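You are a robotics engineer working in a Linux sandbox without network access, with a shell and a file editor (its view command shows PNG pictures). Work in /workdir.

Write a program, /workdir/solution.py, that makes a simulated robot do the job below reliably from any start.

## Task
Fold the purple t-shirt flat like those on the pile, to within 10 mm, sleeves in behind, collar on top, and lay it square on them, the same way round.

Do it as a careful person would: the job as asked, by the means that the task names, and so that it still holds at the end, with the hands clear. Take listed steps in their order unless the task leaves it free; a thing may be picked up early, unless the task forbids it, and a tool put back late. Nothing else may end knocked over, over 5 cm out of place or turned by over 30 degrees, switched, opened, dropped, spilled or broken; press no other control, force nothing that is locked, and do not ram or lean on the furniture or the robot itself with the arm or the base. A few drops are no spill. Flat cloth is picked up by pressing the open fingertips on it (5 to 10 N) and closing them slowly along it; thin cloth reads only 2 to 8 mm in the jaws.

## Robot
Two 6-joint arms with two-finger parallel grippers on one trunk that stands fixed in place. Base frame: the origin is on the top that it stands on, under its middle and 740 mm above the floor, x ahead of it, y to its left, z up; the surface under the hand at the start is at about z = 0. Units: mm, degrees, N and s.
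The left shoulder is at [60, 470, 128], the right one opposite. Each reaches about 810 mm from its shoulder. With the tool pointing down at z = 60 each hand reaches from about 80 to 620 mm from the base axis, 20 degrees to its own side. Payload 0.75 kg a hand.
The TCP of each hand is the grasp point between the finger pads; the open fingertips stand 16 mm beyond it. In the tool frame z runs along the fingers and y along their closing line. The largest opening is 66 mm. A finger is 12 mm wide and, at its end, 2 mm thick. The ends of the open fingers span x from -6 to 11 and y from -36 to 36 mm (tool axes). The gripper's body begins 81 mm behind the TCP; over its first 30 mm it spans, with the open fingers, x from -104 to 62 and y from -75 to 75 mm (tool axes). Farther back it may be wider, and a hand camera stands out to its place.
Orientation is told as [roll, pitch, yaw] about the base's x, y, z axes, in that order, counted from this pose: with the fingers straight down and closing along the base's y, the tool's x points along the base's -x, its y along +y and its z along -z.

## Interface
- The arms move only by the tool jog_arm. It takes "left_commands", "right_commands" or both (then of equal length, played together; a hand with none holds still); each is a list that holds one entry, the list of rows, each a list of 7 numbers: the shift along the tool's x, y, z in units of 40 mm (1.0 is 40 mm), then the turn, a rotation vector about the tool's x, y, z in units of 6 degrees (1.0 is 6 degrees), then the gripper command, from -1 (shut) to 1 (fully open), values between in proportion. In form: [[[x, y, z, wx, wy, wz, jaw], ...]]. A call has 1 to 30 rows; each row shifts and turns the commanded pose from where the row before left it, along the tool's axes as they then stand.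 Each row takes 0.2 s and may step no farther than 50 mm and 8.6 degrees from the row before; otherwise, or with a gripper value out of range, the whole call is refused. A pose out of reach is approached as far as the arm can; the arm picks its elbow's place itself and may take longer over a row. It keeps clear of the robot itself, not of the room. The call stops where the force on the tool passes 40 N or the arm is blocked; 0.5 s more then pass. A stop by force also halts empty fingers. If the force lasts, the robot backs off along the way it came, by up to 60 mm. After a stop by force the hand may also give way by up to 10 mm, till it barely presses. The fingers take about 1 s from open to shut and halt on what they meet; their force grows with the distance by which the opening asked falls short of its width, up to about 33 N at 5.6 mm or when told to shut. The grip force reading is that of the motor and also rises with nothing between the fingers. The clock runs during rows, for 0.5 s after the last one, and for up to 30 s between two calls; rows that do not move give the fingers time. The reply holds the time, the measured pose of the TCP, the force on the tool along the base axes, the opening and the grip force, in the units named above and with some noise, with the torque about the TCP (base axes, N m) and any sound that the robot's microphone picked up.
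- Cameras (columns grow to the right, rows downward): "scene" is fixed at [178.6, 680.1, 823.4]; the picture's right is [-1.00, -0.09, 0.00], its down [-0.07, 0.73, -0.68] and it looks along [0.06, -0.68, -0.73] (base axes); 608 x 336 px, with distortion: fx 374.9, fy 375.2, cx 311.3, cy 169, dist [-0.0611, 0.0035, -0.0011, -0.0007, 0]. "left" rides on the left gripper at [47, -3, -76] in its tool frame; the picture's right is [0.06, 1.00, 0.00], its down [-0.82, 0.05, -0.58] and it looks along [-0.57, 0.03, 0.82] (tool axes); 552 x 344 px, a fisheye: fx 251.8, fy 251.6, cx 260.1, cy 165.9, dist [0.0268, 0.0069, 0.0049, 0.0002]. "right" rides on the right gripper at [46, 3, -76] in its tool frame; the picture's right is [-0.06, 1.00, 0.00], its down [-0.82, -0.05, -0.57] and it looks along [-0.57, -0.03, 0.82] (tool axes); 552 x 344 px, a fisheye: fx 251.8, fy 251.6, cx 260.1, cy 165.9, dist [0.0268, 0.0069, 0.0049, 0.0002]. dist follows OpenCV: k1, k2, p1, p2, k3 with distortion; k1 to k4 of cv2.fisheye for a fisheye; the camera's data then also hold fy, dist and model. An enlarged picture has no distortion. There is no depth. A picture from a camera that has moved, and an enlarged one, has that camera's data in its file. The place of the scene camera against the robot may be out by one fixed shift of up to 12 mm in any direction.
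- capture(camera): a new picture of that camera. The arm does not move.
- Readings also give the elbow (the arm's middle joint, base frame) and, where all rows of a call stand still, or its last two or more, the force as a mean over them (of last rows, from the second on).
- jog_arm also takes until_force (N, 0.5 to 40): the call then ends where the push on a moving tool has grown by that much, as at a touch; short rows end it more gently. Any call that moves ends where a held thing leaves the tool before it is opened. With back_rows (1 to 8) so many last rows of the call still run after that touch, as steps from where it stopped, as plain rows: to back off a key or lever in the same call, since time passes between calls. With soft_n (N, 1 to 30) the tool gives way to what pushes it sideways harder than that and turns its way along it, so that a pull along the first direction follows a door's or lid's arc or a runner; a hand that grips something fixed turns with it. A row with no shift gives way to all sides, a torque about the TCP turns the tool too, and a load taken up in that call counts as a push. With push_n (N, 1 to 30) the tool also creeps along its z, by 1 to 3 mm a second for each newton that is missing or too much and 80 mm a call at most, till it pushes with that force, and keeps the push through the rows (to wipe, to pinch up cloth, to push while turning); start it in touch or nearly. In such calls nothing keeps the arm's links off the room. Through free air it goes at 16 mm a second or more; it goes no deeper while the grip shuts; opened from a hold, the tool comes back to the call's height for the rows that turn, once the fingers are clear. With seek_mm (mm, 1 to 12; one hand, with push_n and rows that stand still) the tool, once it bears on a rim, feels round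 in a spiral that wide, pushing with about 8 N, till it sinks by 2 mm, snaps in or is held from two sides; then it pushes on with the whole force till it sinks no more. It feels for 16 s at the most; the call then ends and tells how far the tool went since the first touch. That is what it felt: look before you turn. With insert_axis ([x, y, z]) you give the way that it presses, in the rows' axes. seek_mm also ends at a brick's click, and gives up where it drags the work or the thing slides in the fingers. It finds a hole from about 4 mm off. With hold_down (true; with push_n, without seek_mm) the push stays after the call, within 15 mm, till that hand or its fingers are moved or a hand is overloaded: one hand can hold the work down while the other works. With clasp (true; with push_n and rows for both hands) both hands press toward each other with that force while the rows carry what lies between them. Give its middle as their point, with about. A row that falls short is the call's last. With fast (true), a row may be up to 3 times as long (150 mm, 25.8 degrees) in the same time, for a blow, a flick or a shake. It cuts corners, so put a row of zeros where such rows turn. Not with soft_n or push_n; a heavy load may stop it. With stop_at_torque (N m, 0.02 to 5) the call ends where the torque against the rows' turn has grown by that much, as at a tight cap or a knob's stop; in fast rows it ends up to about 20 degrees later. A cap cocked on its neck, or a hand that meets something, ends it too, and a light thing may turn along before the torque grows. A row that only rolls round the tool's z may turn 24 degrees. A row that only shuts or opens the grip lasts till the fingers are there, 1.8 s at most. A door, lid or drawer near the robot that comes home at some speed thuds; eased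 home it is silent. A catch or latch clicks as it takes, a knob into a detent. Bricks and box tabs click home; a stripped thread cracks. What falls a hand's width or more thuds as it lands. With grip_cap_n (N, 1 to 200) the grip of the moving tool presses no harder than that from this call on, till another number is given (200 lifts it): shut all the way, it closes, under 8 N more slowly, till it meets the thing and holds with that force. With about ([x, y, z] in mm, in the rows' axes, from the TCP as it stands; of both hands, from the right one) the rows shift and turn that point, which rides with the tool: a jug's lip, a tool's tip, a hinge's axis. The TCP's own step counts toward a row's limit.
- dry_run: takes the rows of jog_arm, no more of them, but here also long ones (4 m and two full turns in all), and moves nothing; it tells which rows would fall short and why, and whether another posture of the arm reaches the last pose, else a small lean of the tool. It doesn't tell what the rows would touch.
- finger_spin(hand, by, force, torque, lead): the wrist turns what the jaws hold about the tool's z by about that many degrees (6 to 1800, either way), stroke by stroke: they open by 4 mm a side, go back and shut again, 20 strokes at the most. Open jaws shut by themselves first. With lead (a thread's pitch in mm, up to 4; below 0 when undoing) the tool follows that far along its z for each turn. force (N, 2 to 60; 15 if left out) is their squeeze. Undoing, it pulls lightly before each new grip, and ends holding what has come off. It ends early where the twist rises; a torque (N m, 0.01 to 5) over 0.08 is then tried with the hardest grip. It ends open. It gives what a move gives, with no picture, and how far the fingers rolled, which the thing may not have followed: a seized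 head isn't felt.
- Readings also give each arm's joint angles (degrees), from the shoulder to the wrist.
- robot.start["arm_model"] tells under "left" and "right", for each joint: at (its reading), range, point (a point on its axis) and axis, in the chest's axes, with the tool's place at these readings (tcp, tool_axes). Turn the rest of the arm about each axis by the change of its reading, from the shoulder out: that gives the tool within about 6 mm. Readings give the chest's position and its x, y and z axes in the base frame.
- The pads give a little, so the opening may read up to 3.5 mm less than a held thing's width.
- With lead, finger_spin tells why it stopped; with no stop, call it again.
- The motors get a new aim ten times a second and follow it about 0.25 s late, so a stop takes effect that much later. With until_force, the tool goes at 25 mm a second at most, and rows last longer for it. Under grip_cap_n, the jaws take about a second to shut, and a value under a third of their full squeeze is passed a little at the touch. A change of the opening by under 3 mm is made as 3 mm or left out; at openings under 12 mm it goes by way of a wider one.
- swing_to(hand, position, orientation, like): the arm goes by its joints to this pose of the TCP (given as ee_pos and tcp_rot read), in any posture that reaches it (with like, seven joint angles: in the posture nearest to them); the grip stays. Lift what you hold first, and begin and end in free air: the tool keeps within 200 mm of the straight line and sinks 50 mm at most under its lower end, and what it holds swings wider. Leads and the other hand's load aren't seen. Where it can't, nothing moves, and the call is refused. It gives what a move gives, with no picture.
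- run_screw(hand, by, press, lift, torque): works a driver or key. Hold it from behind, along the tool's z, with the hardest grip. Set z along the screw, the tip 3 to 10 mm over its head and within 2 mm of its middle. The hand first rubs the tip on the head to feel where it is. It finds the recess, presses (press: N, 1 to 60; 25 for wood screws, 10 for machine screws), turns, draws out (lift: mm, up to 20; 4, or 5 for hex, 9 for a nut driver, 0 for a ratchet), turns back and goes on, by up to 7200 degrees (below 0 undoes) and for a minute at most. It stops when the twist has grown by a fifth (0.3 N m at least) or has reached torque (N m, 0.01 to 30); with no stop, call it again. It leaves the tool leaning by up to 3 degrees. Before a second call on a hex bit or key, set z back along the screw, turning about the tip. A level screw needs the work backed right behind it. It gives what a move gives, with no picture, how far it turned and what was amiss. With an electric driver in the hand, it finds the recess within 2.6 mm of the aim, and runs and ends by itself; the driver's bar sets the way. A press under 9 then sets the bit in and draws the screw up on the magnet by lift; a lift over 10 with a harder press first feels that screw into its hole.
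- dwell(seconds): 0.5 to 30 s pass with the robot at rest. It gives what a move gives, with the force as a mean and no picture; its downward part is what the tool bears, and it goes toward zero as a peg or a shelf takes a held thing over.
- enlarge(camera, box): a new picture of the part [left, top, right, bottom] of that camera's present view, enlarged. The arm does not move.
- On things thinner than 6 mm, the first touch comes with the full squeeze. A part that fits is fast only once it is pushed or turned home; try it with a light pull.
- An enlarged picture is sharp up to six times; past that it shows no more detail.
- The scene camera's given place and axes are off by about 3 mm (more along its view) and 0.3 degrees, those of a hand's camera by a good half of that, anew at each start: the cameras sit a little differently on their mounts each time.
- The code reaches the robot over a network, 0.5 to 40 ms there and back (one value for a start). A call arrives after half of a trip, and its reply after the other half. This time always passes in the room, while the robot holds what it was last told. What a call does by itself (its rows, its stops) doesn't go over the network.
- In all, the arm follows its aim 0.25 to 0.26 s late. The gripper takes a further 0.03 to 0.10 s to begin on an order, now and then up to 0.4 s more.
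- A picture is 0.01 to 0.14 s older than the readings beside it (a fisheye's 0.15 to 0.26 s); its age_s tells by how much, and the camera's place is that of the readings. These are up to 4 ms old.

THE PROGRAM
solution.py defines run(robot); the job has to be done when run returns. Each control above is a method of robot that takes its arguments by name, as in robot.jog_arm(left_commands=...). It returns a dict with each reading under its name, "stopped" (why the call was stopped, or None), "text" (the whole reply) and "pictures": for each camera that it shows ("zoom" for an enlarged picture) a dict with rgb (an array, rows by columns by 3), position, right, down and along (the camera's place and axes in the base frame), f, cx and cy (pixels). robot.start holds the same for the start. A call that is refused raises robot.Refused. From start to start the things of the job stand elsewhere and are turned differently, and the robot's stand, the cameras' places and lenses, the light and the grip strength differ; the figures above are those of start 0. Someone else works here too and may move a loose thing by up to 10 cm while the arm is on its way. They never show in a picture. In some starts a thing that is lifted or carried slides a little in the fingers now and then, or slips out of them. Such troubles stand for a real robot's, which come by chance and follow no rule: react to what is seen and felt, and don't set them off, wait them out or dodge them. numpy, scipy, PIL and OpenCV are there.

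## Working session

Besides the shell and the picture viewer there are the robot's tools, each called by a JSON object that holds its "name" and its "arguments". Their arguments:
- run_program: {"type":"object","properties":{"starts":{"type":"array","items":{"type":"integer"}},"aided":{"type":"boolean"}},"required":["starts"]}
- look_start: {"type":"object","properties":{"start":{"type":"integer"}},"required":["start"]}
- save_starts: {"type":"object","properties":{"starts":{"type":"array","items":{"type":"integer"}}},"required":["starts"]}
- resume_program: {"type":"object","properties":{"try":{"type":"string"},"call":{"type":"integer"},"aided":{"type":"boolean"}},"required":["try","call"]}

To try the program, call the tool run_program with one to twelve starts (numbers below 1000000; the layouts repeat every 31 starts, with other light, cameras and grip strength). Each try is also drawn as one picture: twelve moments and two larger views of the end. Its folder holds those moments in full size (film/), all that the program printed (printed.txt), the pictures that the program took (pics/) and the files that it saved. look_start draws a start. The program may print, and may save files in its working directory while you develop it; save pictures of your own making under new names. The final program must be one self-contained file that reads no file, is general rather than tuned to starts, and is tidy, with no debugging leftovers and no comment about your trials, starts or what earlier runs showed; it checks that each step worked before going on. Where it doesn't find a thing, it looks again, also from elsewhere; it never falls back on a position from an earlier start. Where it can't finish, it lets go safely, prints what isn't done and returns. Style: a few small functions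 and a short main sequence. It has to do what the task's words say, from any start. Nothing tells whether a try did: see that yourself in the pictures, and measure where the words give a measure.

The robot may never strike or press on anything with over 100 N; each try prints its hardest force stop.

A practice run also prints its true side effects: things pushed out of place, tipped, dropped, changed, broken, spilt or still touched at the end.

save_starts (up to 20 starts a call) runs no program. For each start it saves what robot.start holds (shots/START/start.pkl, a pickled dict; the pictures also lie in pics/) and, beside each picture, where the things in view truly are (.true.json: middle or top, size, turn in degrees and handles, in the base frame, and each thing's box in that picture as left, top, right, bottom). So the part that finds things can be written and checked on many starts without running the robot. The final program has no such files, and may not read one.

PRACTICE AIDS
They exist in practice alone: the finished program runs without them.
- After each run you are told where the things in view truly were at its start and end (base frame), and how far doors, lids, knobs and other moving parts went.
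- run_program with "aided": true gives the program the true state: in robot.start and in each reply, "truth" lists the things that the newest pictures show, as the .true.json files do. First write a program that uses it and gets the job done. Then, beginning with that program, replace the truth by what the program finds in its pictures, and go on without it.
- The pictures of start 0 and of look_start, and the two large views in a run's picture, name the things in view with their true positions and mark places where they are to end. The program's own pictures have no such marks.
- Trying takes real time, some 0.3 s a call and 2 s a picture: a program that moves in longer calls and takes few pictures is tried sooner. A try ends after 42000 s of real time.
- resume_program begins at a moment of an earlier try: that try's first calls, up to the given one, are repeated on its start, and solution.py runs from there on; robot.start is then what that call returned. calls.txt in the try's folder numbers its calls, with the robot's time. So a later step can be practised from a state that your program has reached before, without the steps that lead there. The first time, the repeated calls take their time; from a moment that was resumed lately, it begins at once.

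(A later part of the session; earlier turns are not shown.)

```bash
cd /workdir/src; head -c 29000 job9.py
```

```text
# ---------------------------------------------------------------- the job

ROPE_LAID = np.array([[255, 0], [150, 280], [-150, 280], [-255, 0]])
ROPE_X = 345


def rectangle(points, angle):
    """The frame at the middle of the points' bounding box along `angle`, and that box's size."""
    local = Frame(np.zeros(2), angle).local(points)
    low, high = np.percentile(local, [0.3, 99.7], axis=0)
    return Frame(Frame(np.zeros(2), angle).world((low + high) / 2), angle), high - low + CELL


def abreast(way):
    """Both hands' paths from waypoints of x, y and z of their middle, the bearing to the left one and their distance."""
    rows = spaced(way)
    return {h: np.column_stack([rows[:, :2] + SIDE[h] * rows[:, 4:] / 2 * toward(rows[:, 3]), rows[:, 2], rows[:, 3] - way[0][3]])
            for h in HANDS}


def waypoint(frame, v, z, width):
    """Hands abreast across a garment's frame, whichever way it points."""
    return np.array([*frame.world([0, v]), z, 90 + wrap(frame.angle, 180), width])


def lifted(grips, height):
    """The waypoint of hands that hold these two points at that height."""
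    span = grips["left"] - grips["right"]
    return np.array([*(grips["left"] - span / 2), height, bearing(span), norm(span)])


class Job:
    def __init__(self, robot):
        self.arms = Arms(robot)
        self.eyes, self.hands = Eyes(self.arms), Hands(self.arms)

    # ------------------------------------------------------------ looking

    def find_pile(self):
        pictures = []
        for hand in HANDS:
            half = grid(np.linspace(0, 520, 7), SIDE[hand] * np.linspace(0, 460, 6))
            pictures += self.eyes.cover(hand, at_height(half, 0), (450, 620))
        note = self.eyes.chart(pictures, (-300, -600), (700, 600), 50).note()
        if note is None:
            raise Trouble("the pile is not in view")
        self.measure_pile(self.eyes.calibrate(np.append(note, 50)))

    def pile_pictures(self, frame, height, leans=(0,)):
        """Pictures of each edge of the pile, from above it and, with a lean, from across the pile."""
        hand, views = "right" if frame.origin[1] < 0 else "left", []
        for out, along in (([0, 115], [95, 0]), ([95, 0], [0, 115]), ([0, -115], [95, 0]), ([-95, 0], [0, 115])):
            for lean in leans:
                points = frame.world(grid([0.2, 1, 1.3], [-1.1, -0.5, 0, 0.5, 1.1]) @ [out, along])
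                place = frame.world(np.multiply(out, 1 - 3 * lean))
                views.append(self.eyes.view_from(hand, at_height(points, height), np.append(place, height + 300)))
        pictures = self.eyes.take(hand, views)
        _pickle.dump([(p.hand, p.joints, p.rgb) for p in pictures], open(f"p{SPY.charts + 1:02d}.pkl", "wb"))  # DBG
        return pictures

    def measure_pile(self, mark):
        for _ in range(4):
            pictures = self.pile_pictures(Frame(mark[:2], self.arms.pile.angle if self.arms.pile else 0), mark[2])
            chart, top = (self.eyes.chart(pictures, mark[:2] - 220, mark[:2] + 220, mark[2] - below) for below in (7, 0))
            marks = top.marks()
            if marks is not None:
                break
        else:
            raise Trouble("the print on the pile is not in view")
        labels, _ = ndimage.label(ndimage.binary_opening(chart.cloth, iterations=4))
        angle = bearing(marks[1] - marks[2])
        angle += 90 * np.sign(wrap(bearing(marks[0] - marks[1:].mean(0)) - angle))
        frame, size = rectangle(chart.xy[labels == chart.at(labels, marks[:1])[0]], angle)
        self.arms.pile, self.arms.pile_size = Frame(frame.world([0, 5]), angle), size + [8, 12]
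        self.arms.pile_top, self.pile_print = mark[2] + 3, at_height(marks, mark[2])
        print("pile", self.arms.pile, self.arms.pile_size, mark, SPY.thing("folded"))  # DBG
        show(chart, "pile", marks, [self.arms.pile.world(self.arms.pile_size / 2 * [[1, 1], [1, -1], [-1, -1], [-1, 1]])])  # DBG

    def site(self, outline, x, y, angle):
        """The frame at x, y or farther left in which that outline lies clear of the pile."""
        frames = [Frame(np.array([x, left], float), angle) for left in range(y, 300, 5)]
        return min(frames, key=lambda frame: self.arms.over_pile(frame.world(trace(outline, 10)[0]), 20).sum())

    def choose_bench(self):
        self.bench, self.rope_site = self.site(PATTERN, 505, 95, 160), self.site(ROPE_LAID, 445, 145, 180)
        corners = self.arms.pile.world(self.arms.pile_size / 2 * grid((-1, 1), (-1, 1)))
        self.rope_start = max(-20, (corners[:, 1] + 45 - np.maximum(0, 260 - corners[:, 0])).max())
        print("bench", self.bench, self.rope_site, self.rope_start)  # DBG

    def look(self, points, name="", height=3, before=None):
        """The shirt, looked for round `points` and from there on as far as it goes."""
        pictures = []
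        for _ in range(3):
            pictures += self.eyes.cover("left", at_height(points, 0), (430, 600), most=3)
            chart = self.eyes.chart(pictures, (-100, -350), (720, 800), height)
            shirt = Shirt(chart, before)
            points = shirt.edge + 16 * toward(shirt.normals)
            points = points[(chart.at(chart.seen, points) == 0) & ~self.arms.over_pile(points, 60)]
            if len(points) < 3:
                break
        show(chart, name, lines=[shirt.place(OUTLINE)])  # DBG
        print("shirt", len(pictures), shirt.place([0, 0]), "angle %.0f shear %.0f" % (shirt.course([0, 0], [0, 425]), shear(shirt)), "area", shirt.area, "neck %.2f sh %.2f %.2f hem %.2f sides %.2f %.2f all %.2f" % (shirt.fit(NECK), shirt.fit(SHOULDERS, -1), shirt.fit(SHOULDERS, 1), shirt.fit(HEM), shirt.fit(SIDES, -1), shirt.fit(SIDES, 1), shirt.fits.mean()), "sleeves %.2f %.2f" % (shirt.fit(SLEEVES, -1), shirt.fit(SLEEVES, 1)), shirt.face_up())  # DBG
        save(self)  # DBG
        return shirt

    def look_bench(self, name="", before=None):
        return self.look(self.bench.world(grid(np.linspace(-230, 230, 7), np.linspace(-20, 450, 6))), name, before=before)

    def look_round(self, name):
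        return self.look(grid(np.linspace(130, 570, 6), self.rope_start + np.linspace(-40, 600, 7)), name)

    # ------------------------------------------------------------ unfolding

    def tip(self, shirt, score, inset=22):
        """A pinch just inside the point of the edge with the best score, and the bearing from it inward."""
        end = shirt.edge[np.argmax(score)]
        inward = bearing(shirt.points[norm(shirt.points - end) < 45].mean(0) - end)
        return end + inset * toward(inward), inward

    def drag_out(self, grip, line, length, travel, height):
        """The left hand hangs the shirt from one point and lowers it sideways, so that it trails on the table."""
        start = [ROPE_X, self.rope_start]
        self.rope_end = np.add(start, [0, travel])
        path = spaced([[*grip, 0, 0], [*grip, 170, 0], [*start, length + 80, 0], [*start, length + 20, 0], [*self.rope_end, height, 0]])
        self.hands.carry({"left": Move(grip, line, path, opening=60, anchored=False, slack=2)})

    def loosen(self, shirt):
        """Draws the heap out, so that a corner trails behind."""
        self.drag_out(*self.tip(shirt, shirt.edge @ toward(70 + 50 * self.steps.count("loosen")), 35), 400, 510, 25)
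        return self.let_trail()

    def let_trail(self):
        self.hands.release(90)
        shirt = self.look_round("loosen")
        shirt.drawn_from = self.rope_end
        return shirt

    def stretch(self, start, hang, widest):
        """Both hands go from the waypoint `start` to `hang`, and apart till the cloth is taut; gives their distance."""
        width = min(start[4], widest)
        self.hands.follow(abreast([start, start + [0, 0, 120, 0, 0], [*hang[:4], width]]))
        while width < widest:
            way = [[*hang[:4], w] for w in (width, min(width + 30, widest))]
            self.hands.follow(abreast(way), step=12)
            width, reached = way[1][4], norm(self.arms.tip("left") - self.arms.tip("right"))
            print("stretch", width, reached)  # DBG
            if reached < width - 13:
                return reached + 8
        return width

    def lay(self, start, hang, widest, frame, way, stroke, lean=0):
        """Both hands hang up what they hold, stretch it and lay it down along the frame's (v, z) waypoints."""
        width = self.stretch(start, hang, widest)
        snap("hang", "scene")  # DBG
        direction = frame.angle + 180 * (way[-1][0] < way[0][0])
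        self.hands.follow(abreast([[*hang[:4], width]] + [waypoint(frame, v, z, width) for v, z in way]), 42, -lean * toward(direction))
        snap("laid", "scene")  # DBG
        self.hands.release(direction, stroke)

    def first_corner(self, shirt):
        """Scores for the points of the edge: the best is the one to hang the shirt by."""
        edge = shirt.edge
        if shirt.drawn_from is not None:
            return norm(edge - shirt.drawn_from)
        if self.shows_shoulders(shirt):
            return -norm(edge - shirt.place([-247 if shirt.face_up() else 247, 322]))
        if self.steps[-2:-1] == ["lay_by_corners"] and not shirt.face_up():
            apex = edge[edge[:, 0].argmin()]
            return -edge @ [1, 0.6] - 1000 * (norm(edge - apex) > 110)
        bluntness = cKDTree(shirt.points).query_ball_point(edge, 50, return_length=True)
        return (-0.6 if shirt.face_up() else 0.3) * edge[:, 1] - bluntness

    def lay_by_corners(self, shirt):
        """Hangs the shirt by a corner, takes the corner that trails as well and lays out what hangs between them."""
        grip, inward = self.tip(shirt, self.first_corner(shirt))
        self.drag_out(grip, inward + 90, 505, 425, 125)
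        around = grid(ROPE_X + np.linspace(-110, 110, 4), self.rope_start + np.linspace(0, 260, 4))
        pictures = self.eyes.cover("right", at_height(around, 0), (330, 520), most=3)
        rope = Shirt(self.eyes.chart(pictures, (100, -200), (600, 480), 5))
        show(rope.chart, "rope")  # DBG
        grip, inward = self.tip(rope, norm(rope.edge - self.rope_end), 18)
        if norm(grip - SHOULDER["right"][:2]) > 700:
            return self.let_trail()
        start, hang = lifted({"left": self.rope_end, "right": grip}, 50), waypoint(self.rope_site, 245, 340, 480)
        self.hands.pinch({"right": Move(grip, inward + 90, abreast([start, hang])["right"], opening=60, anchored=False, slack=2)})
        self.lay(start, hang, 520, self.rope_site, ((300, 300), (45, 55), (20, 12)), 0)
        return self.look_round("corners")

    def pair(self, shirt, points):
        """These two points, at u < 0 and u > 0, for the two hands; None if the shirt would end face up that way."""
        collar_near = points[1][1] > points[0][1]
        if (shirt.face_up() or shirt.fits.mean() > 0.8) and shirt.face_up() == collar_near:
            return None
        return dict(zip(HANDS, points[::-1] if collar_near else points))

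    def shows_shoulders(self, shirt):
        return shirt.fit(NECK) > 0.45 and shirt.fit(SHOULDERS) > 0.55 and shirt.area > 60000 or shirt.fits.mean() > 0.65

    def shoulder_grips(self, shirt, u):
        distance, near = shirt.tree.query(shirt.place([[-u, 443 - 0.4 * u], [u, 443 - 0.4 * u]]))
        if self.shows_shoulders(shirt) and distance.max() < 45:
            return self.pair(shirt, shirt.edge[near] - 30 * toward(shirt.course([0, 300], [0, 425])))

    def hem_grips(self, shirt):
        if shirt.fit(HEM) > 0.6 and min(shirt.fit(SIDES, s) for s in (-1, 1)) > 0.5 and shirt.area > 70000:
            hem = OUTLINE[HEM & shirt.fits, 0]
            return self.pair(shirt, shirt.place([[hem.min() + 10, 28], [hem.max() - 10, 28]]))

    def take(self, grips, line, hang, slack):
        start = lifted(grips, 0)
        paths = abreast([start, hang])
        self.hands.pinch({h: Move(grips[h], line, paths[h], slack=slack) for h in HANDS})
        return start

    def grip_width(self):
        return (165, 135, 105)[self.laid % 3]

    def lay_by_shoulders(self, shirt):
        u = self.grip_width()
        end, self.laid = 408 - 0.4 * u, self.laid + 1
        hang = waypoint(Frame(self.bench.world([0, -42]), self.bench.angle + 5), 0, end + 90, 2 * u)
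        start = self.take(self.shoulder_grips(shirt, u), shirt.course([0, 300], [0, 425]), hang, 0.7)
        way = ((-30, end + 17), (45, end - 25), (130, end - 80), (200, end - 147), (end - 55, 95), (end - 13, 40), (end, 12))
        self.lay(start, hang, 2 * u + 40, self.bench, way, 15)
        return self.smooth(self.look_bench("shoulders"))

    def smooth(self, shirt):
        """Strokes the shoulders outward."""
        if shirt.face_up() or shirt.area < 120000 or not self.shows_shoulders(shirt):
            return shirt
        for side in (-1, 1):
            edge = shirt.edge[shirt.tree.query(shirt.place([side * 105, 401]))[1]]
            out = toward(shirt.course([0, 0], [0, 425]) - 20 * side)
            self.hands.slide("left", edge - 15 * out, edge + 7 * out)
        return self.look_bench("smooth")

    def lay_by_hem(self, shirt):
        hang = waypoint(self.bench, 320, 495, 290)
        start = self.take(self.hem_grips(shirt), shirt.course([0, 100], [0, 0]), hang, 0.5)
        self.lay(start, hang, start[4] + 14, self.bench, ((470, 455), (53, 55), (28, 12)), 25)
        return self.look_bench("hem")

    def is_flat(self, shirt):
        ease = max(0, self.laid - 1)
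        body = min(shirt.fit(HEM), shirt.fit(NECK | SHOULDERS), shirt.fit(SIDES, -1), shirt.fit(SIDES, 1))
        sleeves = min(shirt.fit(SLEEVES, side) for side in (-1, 1))
        askew = abs(wrap(shirt.course([0, 0], [0, 425]) - self.bench.angle))
        return (body > 0.7 and sleeves >= 0.75 - 0.38 * ease and shirt.area > 137000 - 2000 * ease and not shirt.face_up()
                and askew < 14 and abs(shear(shirt)) < 5 + ease and norm(shirt.place([0, 0]) - self.bench.origin) < 55)

    def next_step(self, shirt):
        if shirt.drawn_from is None:
            if self.shoulder_grips(shirt, self.grip_width()) and self.steps[-3:] != ["lay_by_shoulders"] * 3:
                return self.lay_by_shoulders
            if self.hem_grips(shirt) and not {"lay_by_hem", "lay_by_shoulders"} & set(self.steps[-2:]):
                return self.lay_by_hem
            stuck = self.steps[-4:] == ["lay_by_corners"] * 4 and not self.shows_shoulders(shirt)
            if stuck or shirt.area < (42000 if self.steps else 70000):
                return self.loosen
        return self.lay_by_corners

    def unfold(self, shirt):
        self.steps, self.laid = [], 0
        while not self.is_flat(shirt):
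            if len(self.steps) >= 24:
                raise Trouble("the shirt did not come flat")
            step = self.next_step(shirt)
            self.steps.append(step.__name__)
            clock(85)  # DBG
            try:
                shirt = step(shirt)
            except (Trouble, self.arms.robot.Refused) as trouble:
                print("TROUBLE", trouble)
                self.recover()
                shirt = self.find_shirt()
        return shirt

    def recover(self):
        """Lays down what is held, clear of the pile, lets go and raises both hands."""
        arms = self.arms
        arms.queue, arms.holding = [], set()
        carrying = [h for h in HANDS if arms.opening[h] == 0 and arms.holds(h) and arms.tip(h)[2] > 70][:1]
        for hand in sorted(HANDS, key=carrying.count):
            try:
                if hand in carrying:
                    tip, y = arms.tip(hand), self.rope_start + 60
                    height = max(tip[2], 480 * (tip[1] < y))
                    self.hands.follow({hand: spaced([[*tip, 0], [*tip[:2], height, 0], [ROPE_X, y, height, 0], [ROPE_X, y + 250 * (hand == "left"), 50, 0]])})
                arms.plan({hand: [self.hands.shifted(hand, arms.aim(hand), [0, 0, 12])]}, {hand: OPEN}, rows=3)
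                arms.plan({hand: [self.hands.shifted(hand, arms.aim(hand), [0, 30 * SIDE[hand], max(5, 200 - arms.tip(hand)[2])])]})
                arms.plan({hand: arms.others_away({})[hand]})
                arms.play()
            except (Trouble, arms.robot.Refused) as trouble:
                print("TROUBLE 2", trouble)

    # ------------------------------------------------------------ folding

    def arc(self, grip, target, line, top=0.85, end=9, lean=0, turn=0, beyond=0, **how):
        """The move that turns the cloth at `grip` over to `target`, going `beyond` it on the way."""
        part, way = np.linspace(0, 1, 7)[1:], toward(bearing(target - grip))
        span, end = norm(target - grip) + beyond, end + 0.26 * lean
        xy = grip + way * span * (0.5 * part + 0.25 - 0.25 * np.cos(np.pi * part))[:, None]
        path = np.column_stack([xy, top * span / 2 * np.sin(np.pi * part) + (end + 16 * (beyond > 0)) * part, turn * part])
        if beyond:
            path = np.vstack([path, [*(target + 8 * way), end + 10, turn], [*target, end, turn]])
        return Move(grip, line, path, lean=-lean * way, **how)

    def flip(self, moves, stroke):
        move = next(iter(self.hands.carry(moves).values()))
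        self.hands.release(bearing(move.path[-1, :2] - move.grip), stroke, exact=True)

    def seen_again(self, shirt, name):
        shirt = self.look_bench(name, shirt)
        print("profile", [[round(side * shirt.covered(side * np.arange(270), [v])[-1, 0]) for v in (20, 80, 150, 215, 280, 340, 385)] for side in (-1, 1)])  # DBG
        return shirt

    def fold_sleeve(self, shirt, side):
        mirror = V["mirror"]
        if side > 0:
            folded = np.mean([-shirt.covered(-np.arange(270), [v])[-1, 0] for v in range(230, 390, 10)])
            mirror = np.clip(mirror + V["half"] - folded, mirror - 9, mirror + 5)
        u = abs(shirt.covered(side * np.arange(270), [295])[-1, 0]) - 26
        grip, target = shirt.place([side * u, 295]), shirt.place([side * (2 * mirror - u), V["sv"]])
        self.flip({"left": self.arc(grip, target, shirt.course([0, 295], [side * 100, 295]), 0.8, 12, 28, opening=40)}, 5)
        return self.seen_again(shirt, "sleeve")

    def fold_corner(self, shirt, side):
        across, along = shirt.course([0, 20], [side * 100, 20]), shirt.course([0, 0], [0, 100])
        grip = self.tip(shirt, shirt.edge @ (toward(across) - 0.8 * toward(along)), 30)[0]
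        target = shirt.place([side * (2 * V["corner"] - 136), 20])
        self.flip({"left": self.arc(grip, target, across, 1, 14 + 4 * side, 28, opening=46)}, 6)
        return self.seen_again(shirt, "corner")

    def fold_half(self, shirt):
        left, right = shirt.covered(np.arange(-130, 131), [25])[[-1, 0], 0]
        half, moves = max(34, (left - right) / 2 - 20), {}
        for hand in HANDS:
            u = (left + right) / 2 + SIDE[hand] * half
            end = shirt.covered([u], np.arange(-30, 100))[0, 1]
            moves[hand] = self.arc(shirt.place([u, end + 30]), shirt.place([SIDE[hand] * 1.08 * half, V["hem"] - end - 30]), shirt.course([0, 100], [0, 0]),
                                   0.85, 22, 28, opening=44, slack=0.5, level=2)
        self.flip(moves, 8)
        package = self.look(shirt.place(grid([-130, 0, 130], [170, 320, 470])), "half", 12, shirt)
        package.frame, package.warp = shirt.frame, shirt.warp
        return package

    def transfer(self, shirt):
        """Both hands take the folded shirt by its fold and lay it on the pile, which turns it face up."""
        frame, size = rectangle(shirt.points, shirt.course([0, 215], [0, 425]))
        local = frame.local(shirt.points)
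        low, high = np.percentile(local[local[:, 1] < 45 - size[1] / 2, 0], [1, 99])
        frame, width = Frame(frame.world([(low + high) / 2, 0]), frame.angle), high - low - V["margin"]
        fold = np.mean([local[abs(local[:, 0] - (low + high + side * width) / 2) < 8, 1].min() for side in (-1, 1)]) + 30
        print("package", frame, size, low, high)  # DBG
        pile, top = self.arms.pile, self.arms.pile_top
        way = ((139, 228), (132, 201), (84, 171), (19, 125), (-34, 72), (-64, 34), (-79, 16))
        starts = grid([-width / 2], range(60, 140))
        far = starts[norm(at_height(pile.world(starts), top + 215) - SHOULDER["left"]) < 803, 1].max(initial=60)
        paths = abreast([waypoint(frame, fold, 0, width), waypoint(frame, -35, 148, width), waypoint(frame, 0, top + 228, width)]
                        + [waypoint(pile, min(v, far), top + z, width + 6) for v, z in way])
        self.hands.carry({h: Move(frame.world([SIDE[h] * width / 2, fold]), frame.angle + 180, paths[h], opening=48, slack=0.5,
                                  level=5, lean=30 * toward(pile.angle)) for h in HANDS})
        self.hands.release(pile.angle + 180, 12, exact=True)

    def fold_down(self, shirt):
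        """Both hands lay the shoulders on the hem, which turns the chest face up."""
        top, bottom = (shirt.covered(np.arange(-130, 131), [v])[[0, -1], 0] for v in (380, 25))
        moves = {}
        for hand in HANDS:
            u, goal = SIDE[hand] * (np.ptp(top) / 2 - V["uin"]) + np.array([top.mean(), bottom.mean()])
            start = shirt.covered([u], np.arange(330, 470))[-1, 1] - V["din"]
            end = shirt.covered(bottom.mean() + np.arange(-40, 41, 10), np.arange(-30, 100))[:, 1].min() + 435 - start - V["over"]
            moves[hand] = self.arc(shirt.place([u, start]), shirt.place([goal, end]), shirt.course([0, 300], [0, 425]),
                                   0.85, 22, 28, opening=V["din"] + 14, slack=0.5, level=2)
        self.flip(moves, V["dstroke"])
        package = self.look(shirt.place(grid([-130, 0, 130], [-40, 110, 260])), "half", 12, shirt)
        package.frame, package.warp = shirt.frame, shirt.warp
        return package

    def carry_over(self, shirt, turn_over=False):
        """Both hands take the folded shirt by its collar end and lay it on the pile."""
        frame, size = rectangle(shirt.points, shirt.course([0, 215], [0, 425 * turn_over]))
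        local = frame.local(shirt.points)
        low, high = np.percentile(local[local[:, 1] > size[1] / 2 - 70, 0], [1, 99])
        frame, width = Frame(frame.world([(low + high) / 2, 0]), frame.angle), high - low - 2 * V["tuin"]
        grip = np.mean([local[abs(local[:, 0] - (low + high + side * width) / 2) < 8, 1].max() for side in (-1, 1)]) - V["tin"]
        print("package", frame, size, low, high, grip)  # DBG
        pile, top, length = self.arms.pile, self.arms.pile_top, grip + size[1] / 2
        way = ((-30, length + 30), (-25, length - 5), (10, length - 25), (70, length - 70), (length - 60, 70), (length - 25, 38), (length, V["tz"]))
        paths = abreast([waypoint(frame, grip, 0, width), waypoint(frame, 25, length - 50, width), waypoint(frame, 0, top + length + 35, width)]
                        + [waypoint(pile, a - size[1] / 2, top + z, width + V["twide"]) for a, z in way])
        grips = abreast([waypoint(frame, grip, 0, width)] * 2)
        self.hands.carry({h: Move(grips[h][0, :2], frame.angle, paths[h], opening=V["tin"] + 14, slack=0.5, level=5, cant=V["cant"],
                                  lean=-V["tlean"] * toward(pile.angle)) for h in HANDS})
        self.hands.release(pile.angle, V["tstroke"], exact=True)

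    def retry(self, step, shirt, *what):
        for _ in range(3):
            try:
                return step(shirt, *what)
            except Missed as trouble:
                print("TROUBLE", trouble)
                self.recover()
                shirt = self.look_bench("missed", shirt)
        raise Trouble("the cloth could not be pinched")

    def fold(self, shirt):
        for side in (-1, 1):
            for step in (self.fold_sleeve, self.fold_corner):
                shirt = self.retry(step, shirt, side)
            if shirt.covered(side * np.arange(270), np.arange(20, 390, 10))[:, 0].__abs__().max() > 125:
                raise Trouble("a side did not stay folded")
        shirt = self.retry(self.fold_half, shirt)
        self.measure_pile(np.append(self.arms.pile.origin, self.arms.pile_top - 3))
        save(self)  # DBG
        self.retry(self.transfer, shirt)

    def inspect(self):
        """The errors of the shirt on the pile by name, each as a share of what is allowed."""
        pile, top = self.arms.pile, self.arms.pile_top
        pictures = self.pile_pictures(pile, top + 10, (0, 1))
        foot, body = (pile.local(self.eyes.section(pictures, pile.origin, top + z)) for z in (2, 13))
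        marks = self.eyes.find_print(pictures, np.append(pile.origin, top + 22))
        show(self.eyes.chart(pictures, pile.origin - 220, pile.origin + 220, top + 14), "end", lines=[pile.world(self.arms.pile_size / 2 * [[1, 1], [1, -1], [-1, -1], [-1, 1]])])  # DBG
        save(self)  # DBG
        if marks is None or len(body) < 4000:
            print("JUDGE no print", len(body))  # DBG
            return {"front": np.inf}
        size, middle = np.ptp(foot, axis=0) + 1, (foot.min(0) + foot.max(0)) / 2
        shift = pile.local(marks[:, :2]) - pile.local(self.pile_print[:, :2])
        fill = ConvexHull(body).volume / np.prod(np.ptp(body, axis=0))
        print("JUDGE size", size, "off", middle, "fill %.3f" % fill, "print", np.c_[shift, marks[:, 2] - top].round().tolist())  # DBG
        return {"width": abs(size[0] - self.arms.pile_size[0]) / 7, "length": abs(size[1] - self.arms.pile_size[1]) / 7,
                "place": abs(middle).max() / 8, "squareness": (1 - fill) / 0.11, "height": (marks[:, 2].mean() - top) / 35,
                "collar": abs(shift[0, 0] - middle[0]) / 20, "turn": abs(shift[1, 1] - shift[2, 1]) / 12}

    def take_back(self):
        """The right hand takes the shirt off the pile and puts it on the table."""
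        pile, top, start = self.arms.pile, self.arms.pile_top, [ROPE_X - 25, self.rope_start + 40]
        for place in ([0, 50], [0, -50], [40, 0], [-40, 0]):
            grip = pile.world(place)
            path = spaced([[*grip, top, 0], [*grip, 420, 0], [*start, 420, 0], [start[0], 150, 60, 0]])
            try:
                self.hands.carry({"right": Move(grip, pile.angle, path, opening=60, anchored=False, slack=2, level=top + 2)})
                return self.hands.release(90)
            except Missed as trouble:
                print("TROUBLE", trouble)
                self.recover()
        raise Trouble("the shirt could not be taken off the pile")

    def find_shirt(self):
        """The shirt on the table; it is fetched from the pile if the table shows too little of it."""
        for _ in range(3):
            try:
                shirt = self.look_round("heap")
                if shirt.area > 18000:
                    return shirt
            except Trouble as trouble:
                print("TROUBLE", trouble)
            self.take_back()
        raise Trouble("the shirt was not found")


def shear(shirt):
    return wrap(shirt.course([0, 0], [0, 425]) - shirt.course([-100, 220], [100, 220]) - 90)


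V = {}
```

```bash
cd /workdir/src; cat dbg.py; cat x5.py; tail -40 job8.py; ls /workdir/runs | tail -40; ls /workdir/dev; nproc
```

```text
# ================================================================ development only
import sys as _sys, os as _os, time as _time, pickle as _pickle, traceback as _tb
np.set_printoptions(precision=1, suppress=True, linewidth=200)
class Spy:
    def __init__(s, robot):
        s.robot, s.start, s.Refused = robot, robot.start, robot.Refused
        s.n, s.t, s.truth, s.charts, s.arms = 0, robot.start['time'], robot.start.get('truth'), 0, None
    def thing(s, name):
        c = [t for t in s.truth or [] if name in t['name']]
        return max(c, key=lambda t: t['centre'][2]) if c else None
    def __getattr__(s, name):
        def call(**k):
            t = _time.time(); r = getattr(s.robot, name)(**k); s.n += 1
            if r.get('truth'):
                new = {x['name'] for x in r['truth']}
                s.truth = r['truth'] + [x for x in s.truth or [] if x['name'] not in new]
            if name == 'jog_arm':
                who = '<'.join(f.name for f in _tb.extract_stack()[-3:-7:-1] if f.name not in ('run', 'job'))
                msg = f"#{s.n} {who} t={r['time']:.1f} dt={r['time']-s.t:.1f} real={_time.time()-t:.0f}"
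                for h in HANDS:
                    if h + '_commands' in k:
                        msg += f" | {h[0]} p={np.round(r[h+'_ee_pos']).astype(int).tolist()} F={np.round(r[h+'_wrist_force']).astype(int).tolist()} gap={r[h+'_finger_gap']}"
                extra = [l for l in r['text'].split('\n') if not l.startswith(('left_', 'right_', 'time', 'chest', 'stops so far', 'left joints', 'right joints'))]
                print(msg, *extra, flush=True); s.t = r['time']
            return r
        return call
SPY = None
def show(chart, name, marks=(), lines=()):
    SPY.charts += 1
    name = f'{SPY.charts:02d}_{name}'
    sh = SPY.thing('choir')
    _pickle.dump(dict(corner=chart.corner, rgb=chart.rgb, seen=chart.seen, truth=sh, pile=SPY.thing('folded'), call=SPY.n,
                      marks=[np.array(m) for m in marks], lines=[np.array(l) for l in lines]), open(f'c{name}.pkl', 'wb'))
    print(f'== chart {name} after call {SPY.n}', {k: np.round(v, 2).tolist() for k, v in (sh or {}).items() if k in ('own_corners', 'neck', 'lies_open', 'top_z', 'centre')}, flush=True)
def start_no(): return int(_os.getcwd().split('start')[-1].split('_')[0])
def run(robot):
    global SPY
    out = _sys.stdout; _sys.stdout = open('log.txt', 'w', buffering=1); SPY = Spy(robot); print(_time.ctime())
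    try: job(SPY)
    except Exception: _tb.print_exc(file=_sys.stdout)
    print('END', _time.ctime()); _sys.stdout = out
def save(j):
    d = {k: v for k, v in j.__dict__.items() if k not in ('arms', 'eyes', 'hands')}
    a = {k: v for k, v in j.arms.__dict__.items() if k not in ('robot', 'reply')}
    conv = lambda x: {k: (('F', v.origin, v.angle) if isinstance(v, Frame) else v) for k, v in x.items()}
    _pickle.dump((conv(d), conv(a), j.eyes.mount), open(f's{SPY.n}.state', 'wb'))
def restore(j, path):
    d, a, j.eyes.mount = _pickle.load(open(path, 'rb'))
    conv = lambda x: {k: (Frame(*v[1:]) if isinstance(v, tuple) and v[0] == 'F' else v) for k, v in x.items()}
    j.__dict__.update(conv(d)); j.arms.__dict__.update(conv(a))
def snap(tag, *cams):
    for c in cams:
        SPY.capture(camera=c); print(f'   snap {tag} {c} {SPY.n}')
def side_views(j, middle, level, tag):
    hand = 'right' if middle[1] < 0 else 'left'; rng = np.random.default_rng(1); place, turn = j.eyes.mount[hand]; n = 6000
    target = np.append(middle, level); az = rng.uniform(0, 360, n)
    cam = target + at_height(toward(az) * rng.uniform(230, 300, n)[:, None], rng.uniform(60, 130, n)); sight = target - cam
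    axes = rot("ZYZ", bearing(sight), np.degrees(np.arccos(sight[:, 2] / norm(sight))), rng.uniform(-180, 180, n)) @ rot("X", np.full(n, -24.0)) @ turn.T
    tips = cam - axes @ place; q, cost = j.arms.strain(hand, tips, axes, room=30)
    ok = (cost == 0) & (tips[:, 2] > level + 45) & (q[:, 2] > 38) & (q[:, 2] < 150) & ((axes @ turn)[:, 2, 1] < -0.7)
    if not ok.any(): return
    q, az = q[ok], az[ok]; first = np.argmin(abs(q[:, 3]) + abs(q[:, 5])); second = np.argmax(np.minimum(abs(wrap(az - az[first])), 80) - 0.1 * abs(q[:, 3]))
    for k in (first, second):
        up = j.hands.shifted(hand, q[k], [0, 0, 130])
        try:
            j.arms.plan(j.arms.others_away({hand: [up]}), {hand: OPEN}); j.arms.plan({hand: [q[k]]}); j.arms.plan(rows=2); j.arms.play()
            snap(tag, hand); j.arms.plan({hand: [up]})
        except Exception as e: print('side view', e)
    j.arms.play()
T0 = _time.time()
def clock(minutes):
    if _time.time() - T0 > 60 * minutes: raise TimeoutError('time cap')
def peek(point):
    c = SPY.start['pictures']['scene']; d = np.asarray(point) - c['position']; z = d @ c['along']
    u, v = c['cx'] + c['f'] * (d @ c['right']) / z, c['cy'] + c['f'] * (d @ c['down']) / z
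    box = [int(np.clip(x, 0, m)) for x, m in zip((u - 85, v - 60, u + 85, v + 60), (607, 335, 607, 335))]
    try: SPY.enlarge(camera='scene', box=box); print(f'   snap peek zoom {SPY.n}')
    except Exception as e: print('peek', e)
    snap('peek', 'left', 'right')
def resumed(robot, run, chart, call=None):
    """a Job and the Shirt as they were at that chart of that try"""
    import glob
    n = start_no(); c = _pickle.load(open(glob.glob(f'/workdir/runs/{run}_start{n}/c{chart}_*.pkl')[0], 'rb'))
    now = robot.start; robot.start = robot.robot.start if False else dict(now, pictures=_pickle.load(open(f"/workdir/shots/{n}/start.pkl", "rb"))["pictures"])
    j = Job(robot); restore(j, f"/workdir/runs/{run}_start{n}/s{call or c['call']}.state")
    line = c['lines'][0]; k = np.linalg.lstsq(np.c_[np.ones(len(line)), OUTLINE], line, rcond=None)[0]
    class B: frame = Frame(k[0], float(bearing(k[2])))
    B.warp = np.linalg.lstsq(shape_terms(OUTLINE), line - B.frame.world(OUTLINE), rcond=None)[0]
    shirt = Shirt(Chart(c['corner'], c['rgb'], c['seen']), B); shirt.frame, shirt.warp = B.frame, B.warp
    return j, shirt


def job(robot):
    V.update(mirror=88, half=80, sv=272, corner=64, hem=414, margin=84)
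    print(V)
    j, shirt = resumed(robot, "018", "09")
    j.fold(shirt)
    print("ERRORS", {k: round(float(v), 2) for k, v in j.inspect().items()})
    side_views(j, j.arms.pile.origin, j.arms.pile_top + 10, "side")
    def find_shirt(self):
        """The shirt on the table; it is fetched from the pile if the table shows too little of it."""
        for _ in range(3):
            try:
                shirt = self.look_round("heap")
                if shirt.area > 18000:
                    return shirt
            except Trouble as trouble:
                print("TROUBLE", trouble)
            self.take_back()
        raise Trouble("the shirt was not found")


def shear(shirt):
    return wrap(shirt.course([0, 0], [0, 425]) - shirt.course([-100, 220], [100, 220]) - 90)


V = {}
STARTS = [0, 1, 3, 12, 20, 27, 11, 14, 24, 26, 2, 21]


def job(robot):
    k = STARTS.index(start_no()) if start_no() in STARTS else 0
    j = Job(robot)
    j.find_pile()
    j.choose_bench()
    for attempt in range(5):
        n = k + attempt
        V.update(order="ABC"[n % 3], sv=[290, 262, 295][n % 3], corner=[68, 68, 68][n % 3], hem=422, margin=50)
        print(V)
        clock(72)
        try:
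            j.fold(j.unfold(j.find_shirt()))
            print("ERRORS", {k: round(float(v), 2) for k, v in j.inspect().items()})
            side_views(j, j.arms.pile.origin, j.arms.pile_top + 10, "side")
            clock(72)
            j.take_back()
        except (Trouble, robot.Refused) as trouble:
            print("TROUBLE 3", trouble)
            j.recover()
016_start1
016_start12
016_start14
016_start20
016_start21
016_start24
016_start26
016_start27
016_start3
016_start6
016_start9
017_start0
017_start1
017_start12
017_start14
017_start20
017_start21
017_start24
017_start26
017_start27
017_start3
017_start6
017_start9
018_start0
018_start1
018_start11
018_start12
018_start14
018_start2
018_start20
018_start21
018_start24
018_start26
018_start27
018_start3
019_start12
020_start12
021_start12
022_start12
023_start12
__pycache__
cal2.py
cal3.py
calib0.py
calib1.py
charts.py
dry.py
e1.py
e2.py
folds.py
hull.py
lib.py
m1.py
maps.py
mock.py
offl.py
pr.py
pr2.py
ropes.py
sheet.py
shl.py
sim.py
sites.py
sl.py
snaps.py
st1.py
t1.py
t2.py
t3.py
t4.py
t5.py
t6.py
tri.py
truth.pkl
2
```

```bash
cd /workdir/dev; cat tri.py hull.py | head -120; ls /workdir/runs/018_start12 | head -100
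```

```text
"""tri.py run/start ... : for each end chart: strip, package (both collar up, mirrored as seen) and end, in garment frames"""
import sys,glob,pickle,numpy as np,cv2,os,re
sc=float(os.environ.get('SC',0.8)); ims=[]
def cut(c,o,ang,u,v,name,box=None):
    uu,vv=np.meshgrid(np.arange(int(2*u*sc))/sc-u,v[1]-np.arange(int((v[1]-v[0])*sc))/sc); a=np.radians(ang)
    W=o+uu[...,None]*[np.sin(a),-np.cos(a)]+vv[...,None]*[np.cos(a),np.sin(a)]
    m=((W-c['corner'])/2)[...,::-1].astype(np.float32)
    im=cv2.remap(c['rgb'][:,:,::-1].copy(),m,None,cv2.INTER_LINEAR).astype(float)
    g=im[...,1]; ref=np.median(g[abs(uu)<50]); im=np.clip(im*(85/ref),0,255).astype(np.uint8)
    for x in (-94.5,0,94.5):
        for y in range(0,im.shape[0],8): im[y,int((x+u)*sc)]=(0,255,0)
    cv2.putText(im,name,(2,11),0,0.4,(0,0,0),3); cv2.putText(im,name,(2,11),0,0.4,(0,255,255),1); return im
def pat(c):
    L=np.array(c['lines'][0]); import sim; S=sim.load() if not hasattr(pat,'S') else pat.S; pat.S=S
    A=np.c_[np.ones(len(L)),S.OUTLINE]; k=np.linalg.lstsq(A,L,rcond=None)[0]; return k[0],np.degrees(np.arctan2(k[2,1],k[2,0]))
for a in sys.argv[1:]:
    r,s=a.split('/'); fs=sorted(glob.glob(f'/workdir/runs/{r}_start{s}/c[0-9]*.pkl'))
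    for i,f in enumerate(fs):
        if not f.endswith('_end.pkl'): continue
        ih=max(k for k in range(i) if 'half' in fs[k]); C=[pickle.load(open(fs[k],'rb')) for k in (ih-1,ih,i)]
        o,ang=pat(C[0]); p=C[2]['pile']
        ims.append(np.vstack([cut(C[0],o,ang,130,(-20,450),f'{a} {os.path.basename(f)[1:3]}'),cut(C[1],o,ang,130,(190,460),''),cut(C[2],np.array(p['centre'][:2]),p['yaw']+90,130,(-135,140),'')]))
nc=int(os.environ.get('NC',9))
while len(ims)%nc: ims.append(np.zeros_like(ims[0]))
cv2.imwrite('/tmp/a.png',np.vstack([np.hstack(ims[i:i+nc]) for i in range(0,len(ims),nc)]))
import sys,glob,pickle,numpy as np,cv2,sim,re,os
S=sim.load()
def ends(run,starts):
    for s in starts:
        r=run
        if '/' in str(s): r,s=s.split('/')
        d=f'/workdir/runs/{r}_start{s}'
        for f in sorted(glob.glob(d+'/c*_end.pkl')):
            c=pickle.load(open(f,'rb')); k=os.path.basename(f)[1:3]
            class R: start=pickle.load(open(f'/workdir/shots/0/start.pkl','rb'))
            R.start=dict(R.start); j=S.Job(R)
            import json
            for h in S.HANDS:
                J=json.load(open(f'{d}/pics/000_{h}.json' if os.path.exists(f'{d}/pics/000_{h}.json') else f'/workdir/shots/{s}/pics/000_{h}.json'))
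                j.eyes.lens[h]={**J,'f':J.get('f',J.get('fx'))}
            S.restore(j,f"{d}/s{c['call']}.state")
            yield s,k,c,j,[S.Picture(*p) for p in pickle.load(open(f'{d}/p{k}.pkl','rb'))]
if __name__=='__main__':
    ims=[]
    for s,k,c,j,P in ends(sys.argv[1],sys.argv[2:]):
        pile,top=j.arms.pile,j.arms.pile_top; sc=1.3
        px=lambda uv:np.c_[(uv[:,0]+140)*sc,(150-uv[:,1])*sc].round().astype(np.int32)
        row=[]
        for p in P:
            cam=j.eyes.camera(p.hand,p.joints+j.arms.offset[p.hand])[0]; row.append((np.r_[pile.local(cam[:2]),cam[2]]).round().astype(int).tolist())
        print(s,k,'cams',row,'neck',pile.local(np.array(c['truth']['neck'][:2])).round(),c['truth']['neck'][2]-62)
        uu,vv=np.meshgrid(np.arange(280*sc)/sc-140,150-np.arange(300*sc)/sc); W=pile.world(np.stack([uu,vv],-1))
        # stitched by nearest camera
        best=np.full(uu.shape,1e9); im=np.zeros((*uu.shape,3),np.uint8)
        for p in P:
            q=p.joints+j.arms.offset[p.hand]; pix,qu=j.eyes.project(p.hand,q,S.at_height(W.reshape(-1,2),top+12)); cam=j.eyes.camera(p.hand,q)[0]
            dist=np.where(qu>0,S.norm(W.reshape(-1,2)-cam[:2]),1e9).reshape(uu.shape); m=dist<best
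            im[m]=cv2.remap(p.rgb,pix.reshape(*uu.shape,2).astype(np.float32),None,cv2.INTER_LINEAR)[m][:,::-1]; best[m]=dist[m]
        for dz,col in ((-30,(255,255,255)),(0,(0,0,255)),(7,(0,255,255)),(13,(0,255,0)),(22,(255,200,0)),(32,(255,0,255))):
            pts=j.eyes.section(P,pile.origin,top+dz)
            if len(pts)<10: continue
            L=pile.local(pts); print('   dz',dz,'u',np.round([L[:,0].min(),L[:,0].max()]),'v',np.round([L[:,1].min(),L[:,1].max()]),'size',np.round(np.ptp(L,axis=0)+1),'fill %.2f'%(len(L)*4/np.prod(np.ptp(L,axis=0)+1)))
            m=np.zeros(uu.shape,np.uint8); 
            for x in px(L): cv2.circle(m,tuple(x),2,1,-1)
            if dz in (0,13,32): cv2.polylines(im,cv2.findContours(cv2.erode(m,None),cv2.RETR_EXTERNAL,cv2.CHAIN_APPROX_NONE)[0],True,col,1)
        cv2.circle(im,tuple(px(pile.local(np.array([c['truth']['neck'][:2]])))[0]),3,(255,255,255),-1)
        cv2.polylines(im,[px(np.array([[1,1],[1,-1],[-1,-1],[-1,1]])*[94.5,114.5])],True,(0,0,0),1)
        cv2.putText(im,f'{s} {k} z{c["truth"]["top_z"]:.0f}',(2,12),0,0.5,(0,255,255),1); ims.append(im)
    nc=5
    while len(ims)%nc: ims.append(np.zeros_like(ims[0]))
    cv2.imwrite('/tmp/a.png',np.vstack([np.hstack(ims[i:i+nc]) for i in range(0,len(ims),nc)]))
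c01_pile.pkl
c02_heap.pkl
c03_loosen.pkl
c04_rope.pkl
c05_corners.pkl
c06_shoulders.pkl
c07_smooth.pkl
c08_shoulders.pkl
c09_smooth.pkl
c10_sleeve.pkl
c11_corner.pkl
c12_sleeve.pkl
c13_corner.pkl
c14_half.pkl
c15_pile.pkl
c16_end.pkl
c17_heap.pkl
c18_loosen.pkl
c19_rope.pkl
c20_corners.pkl
c21_rope.pkl
c22_corners.pkl
c23_rope.pkl
c24_corners.pkl
c25_rope.pkl
c26_heap.pkl
c27_loosen.pkl
c28_rope.pkl
c29_corners.pkl
calls.txt
film
film.png
log.txt
p01.pkl
p15.pkl
p16.pkl
pics
printed.txt
s111.state
s128.state
s141.state
s158.state
s171.state
s182.state
s193.state
s207.state
s219.state
s231.state
s266.state
s282.state
s294.state
s327.state
s356.state
s388.state
s414.state
s427.state
s457.state
s65.state
s81.state
solution.py
```

```bash
cd /workdir/dev; NC=8 SC=0.85 python3 tri.py 017/0 017/1 017/12 017/20 018/1 018/2 018/12 018/20 018/0 018/27 018/14 023/12 2>&1 | tail -3; python3 -c "
import cv2; print(cv2.imread('/tmp/a.png').shape)"
```

```text
(1722, 1768, 3)
```

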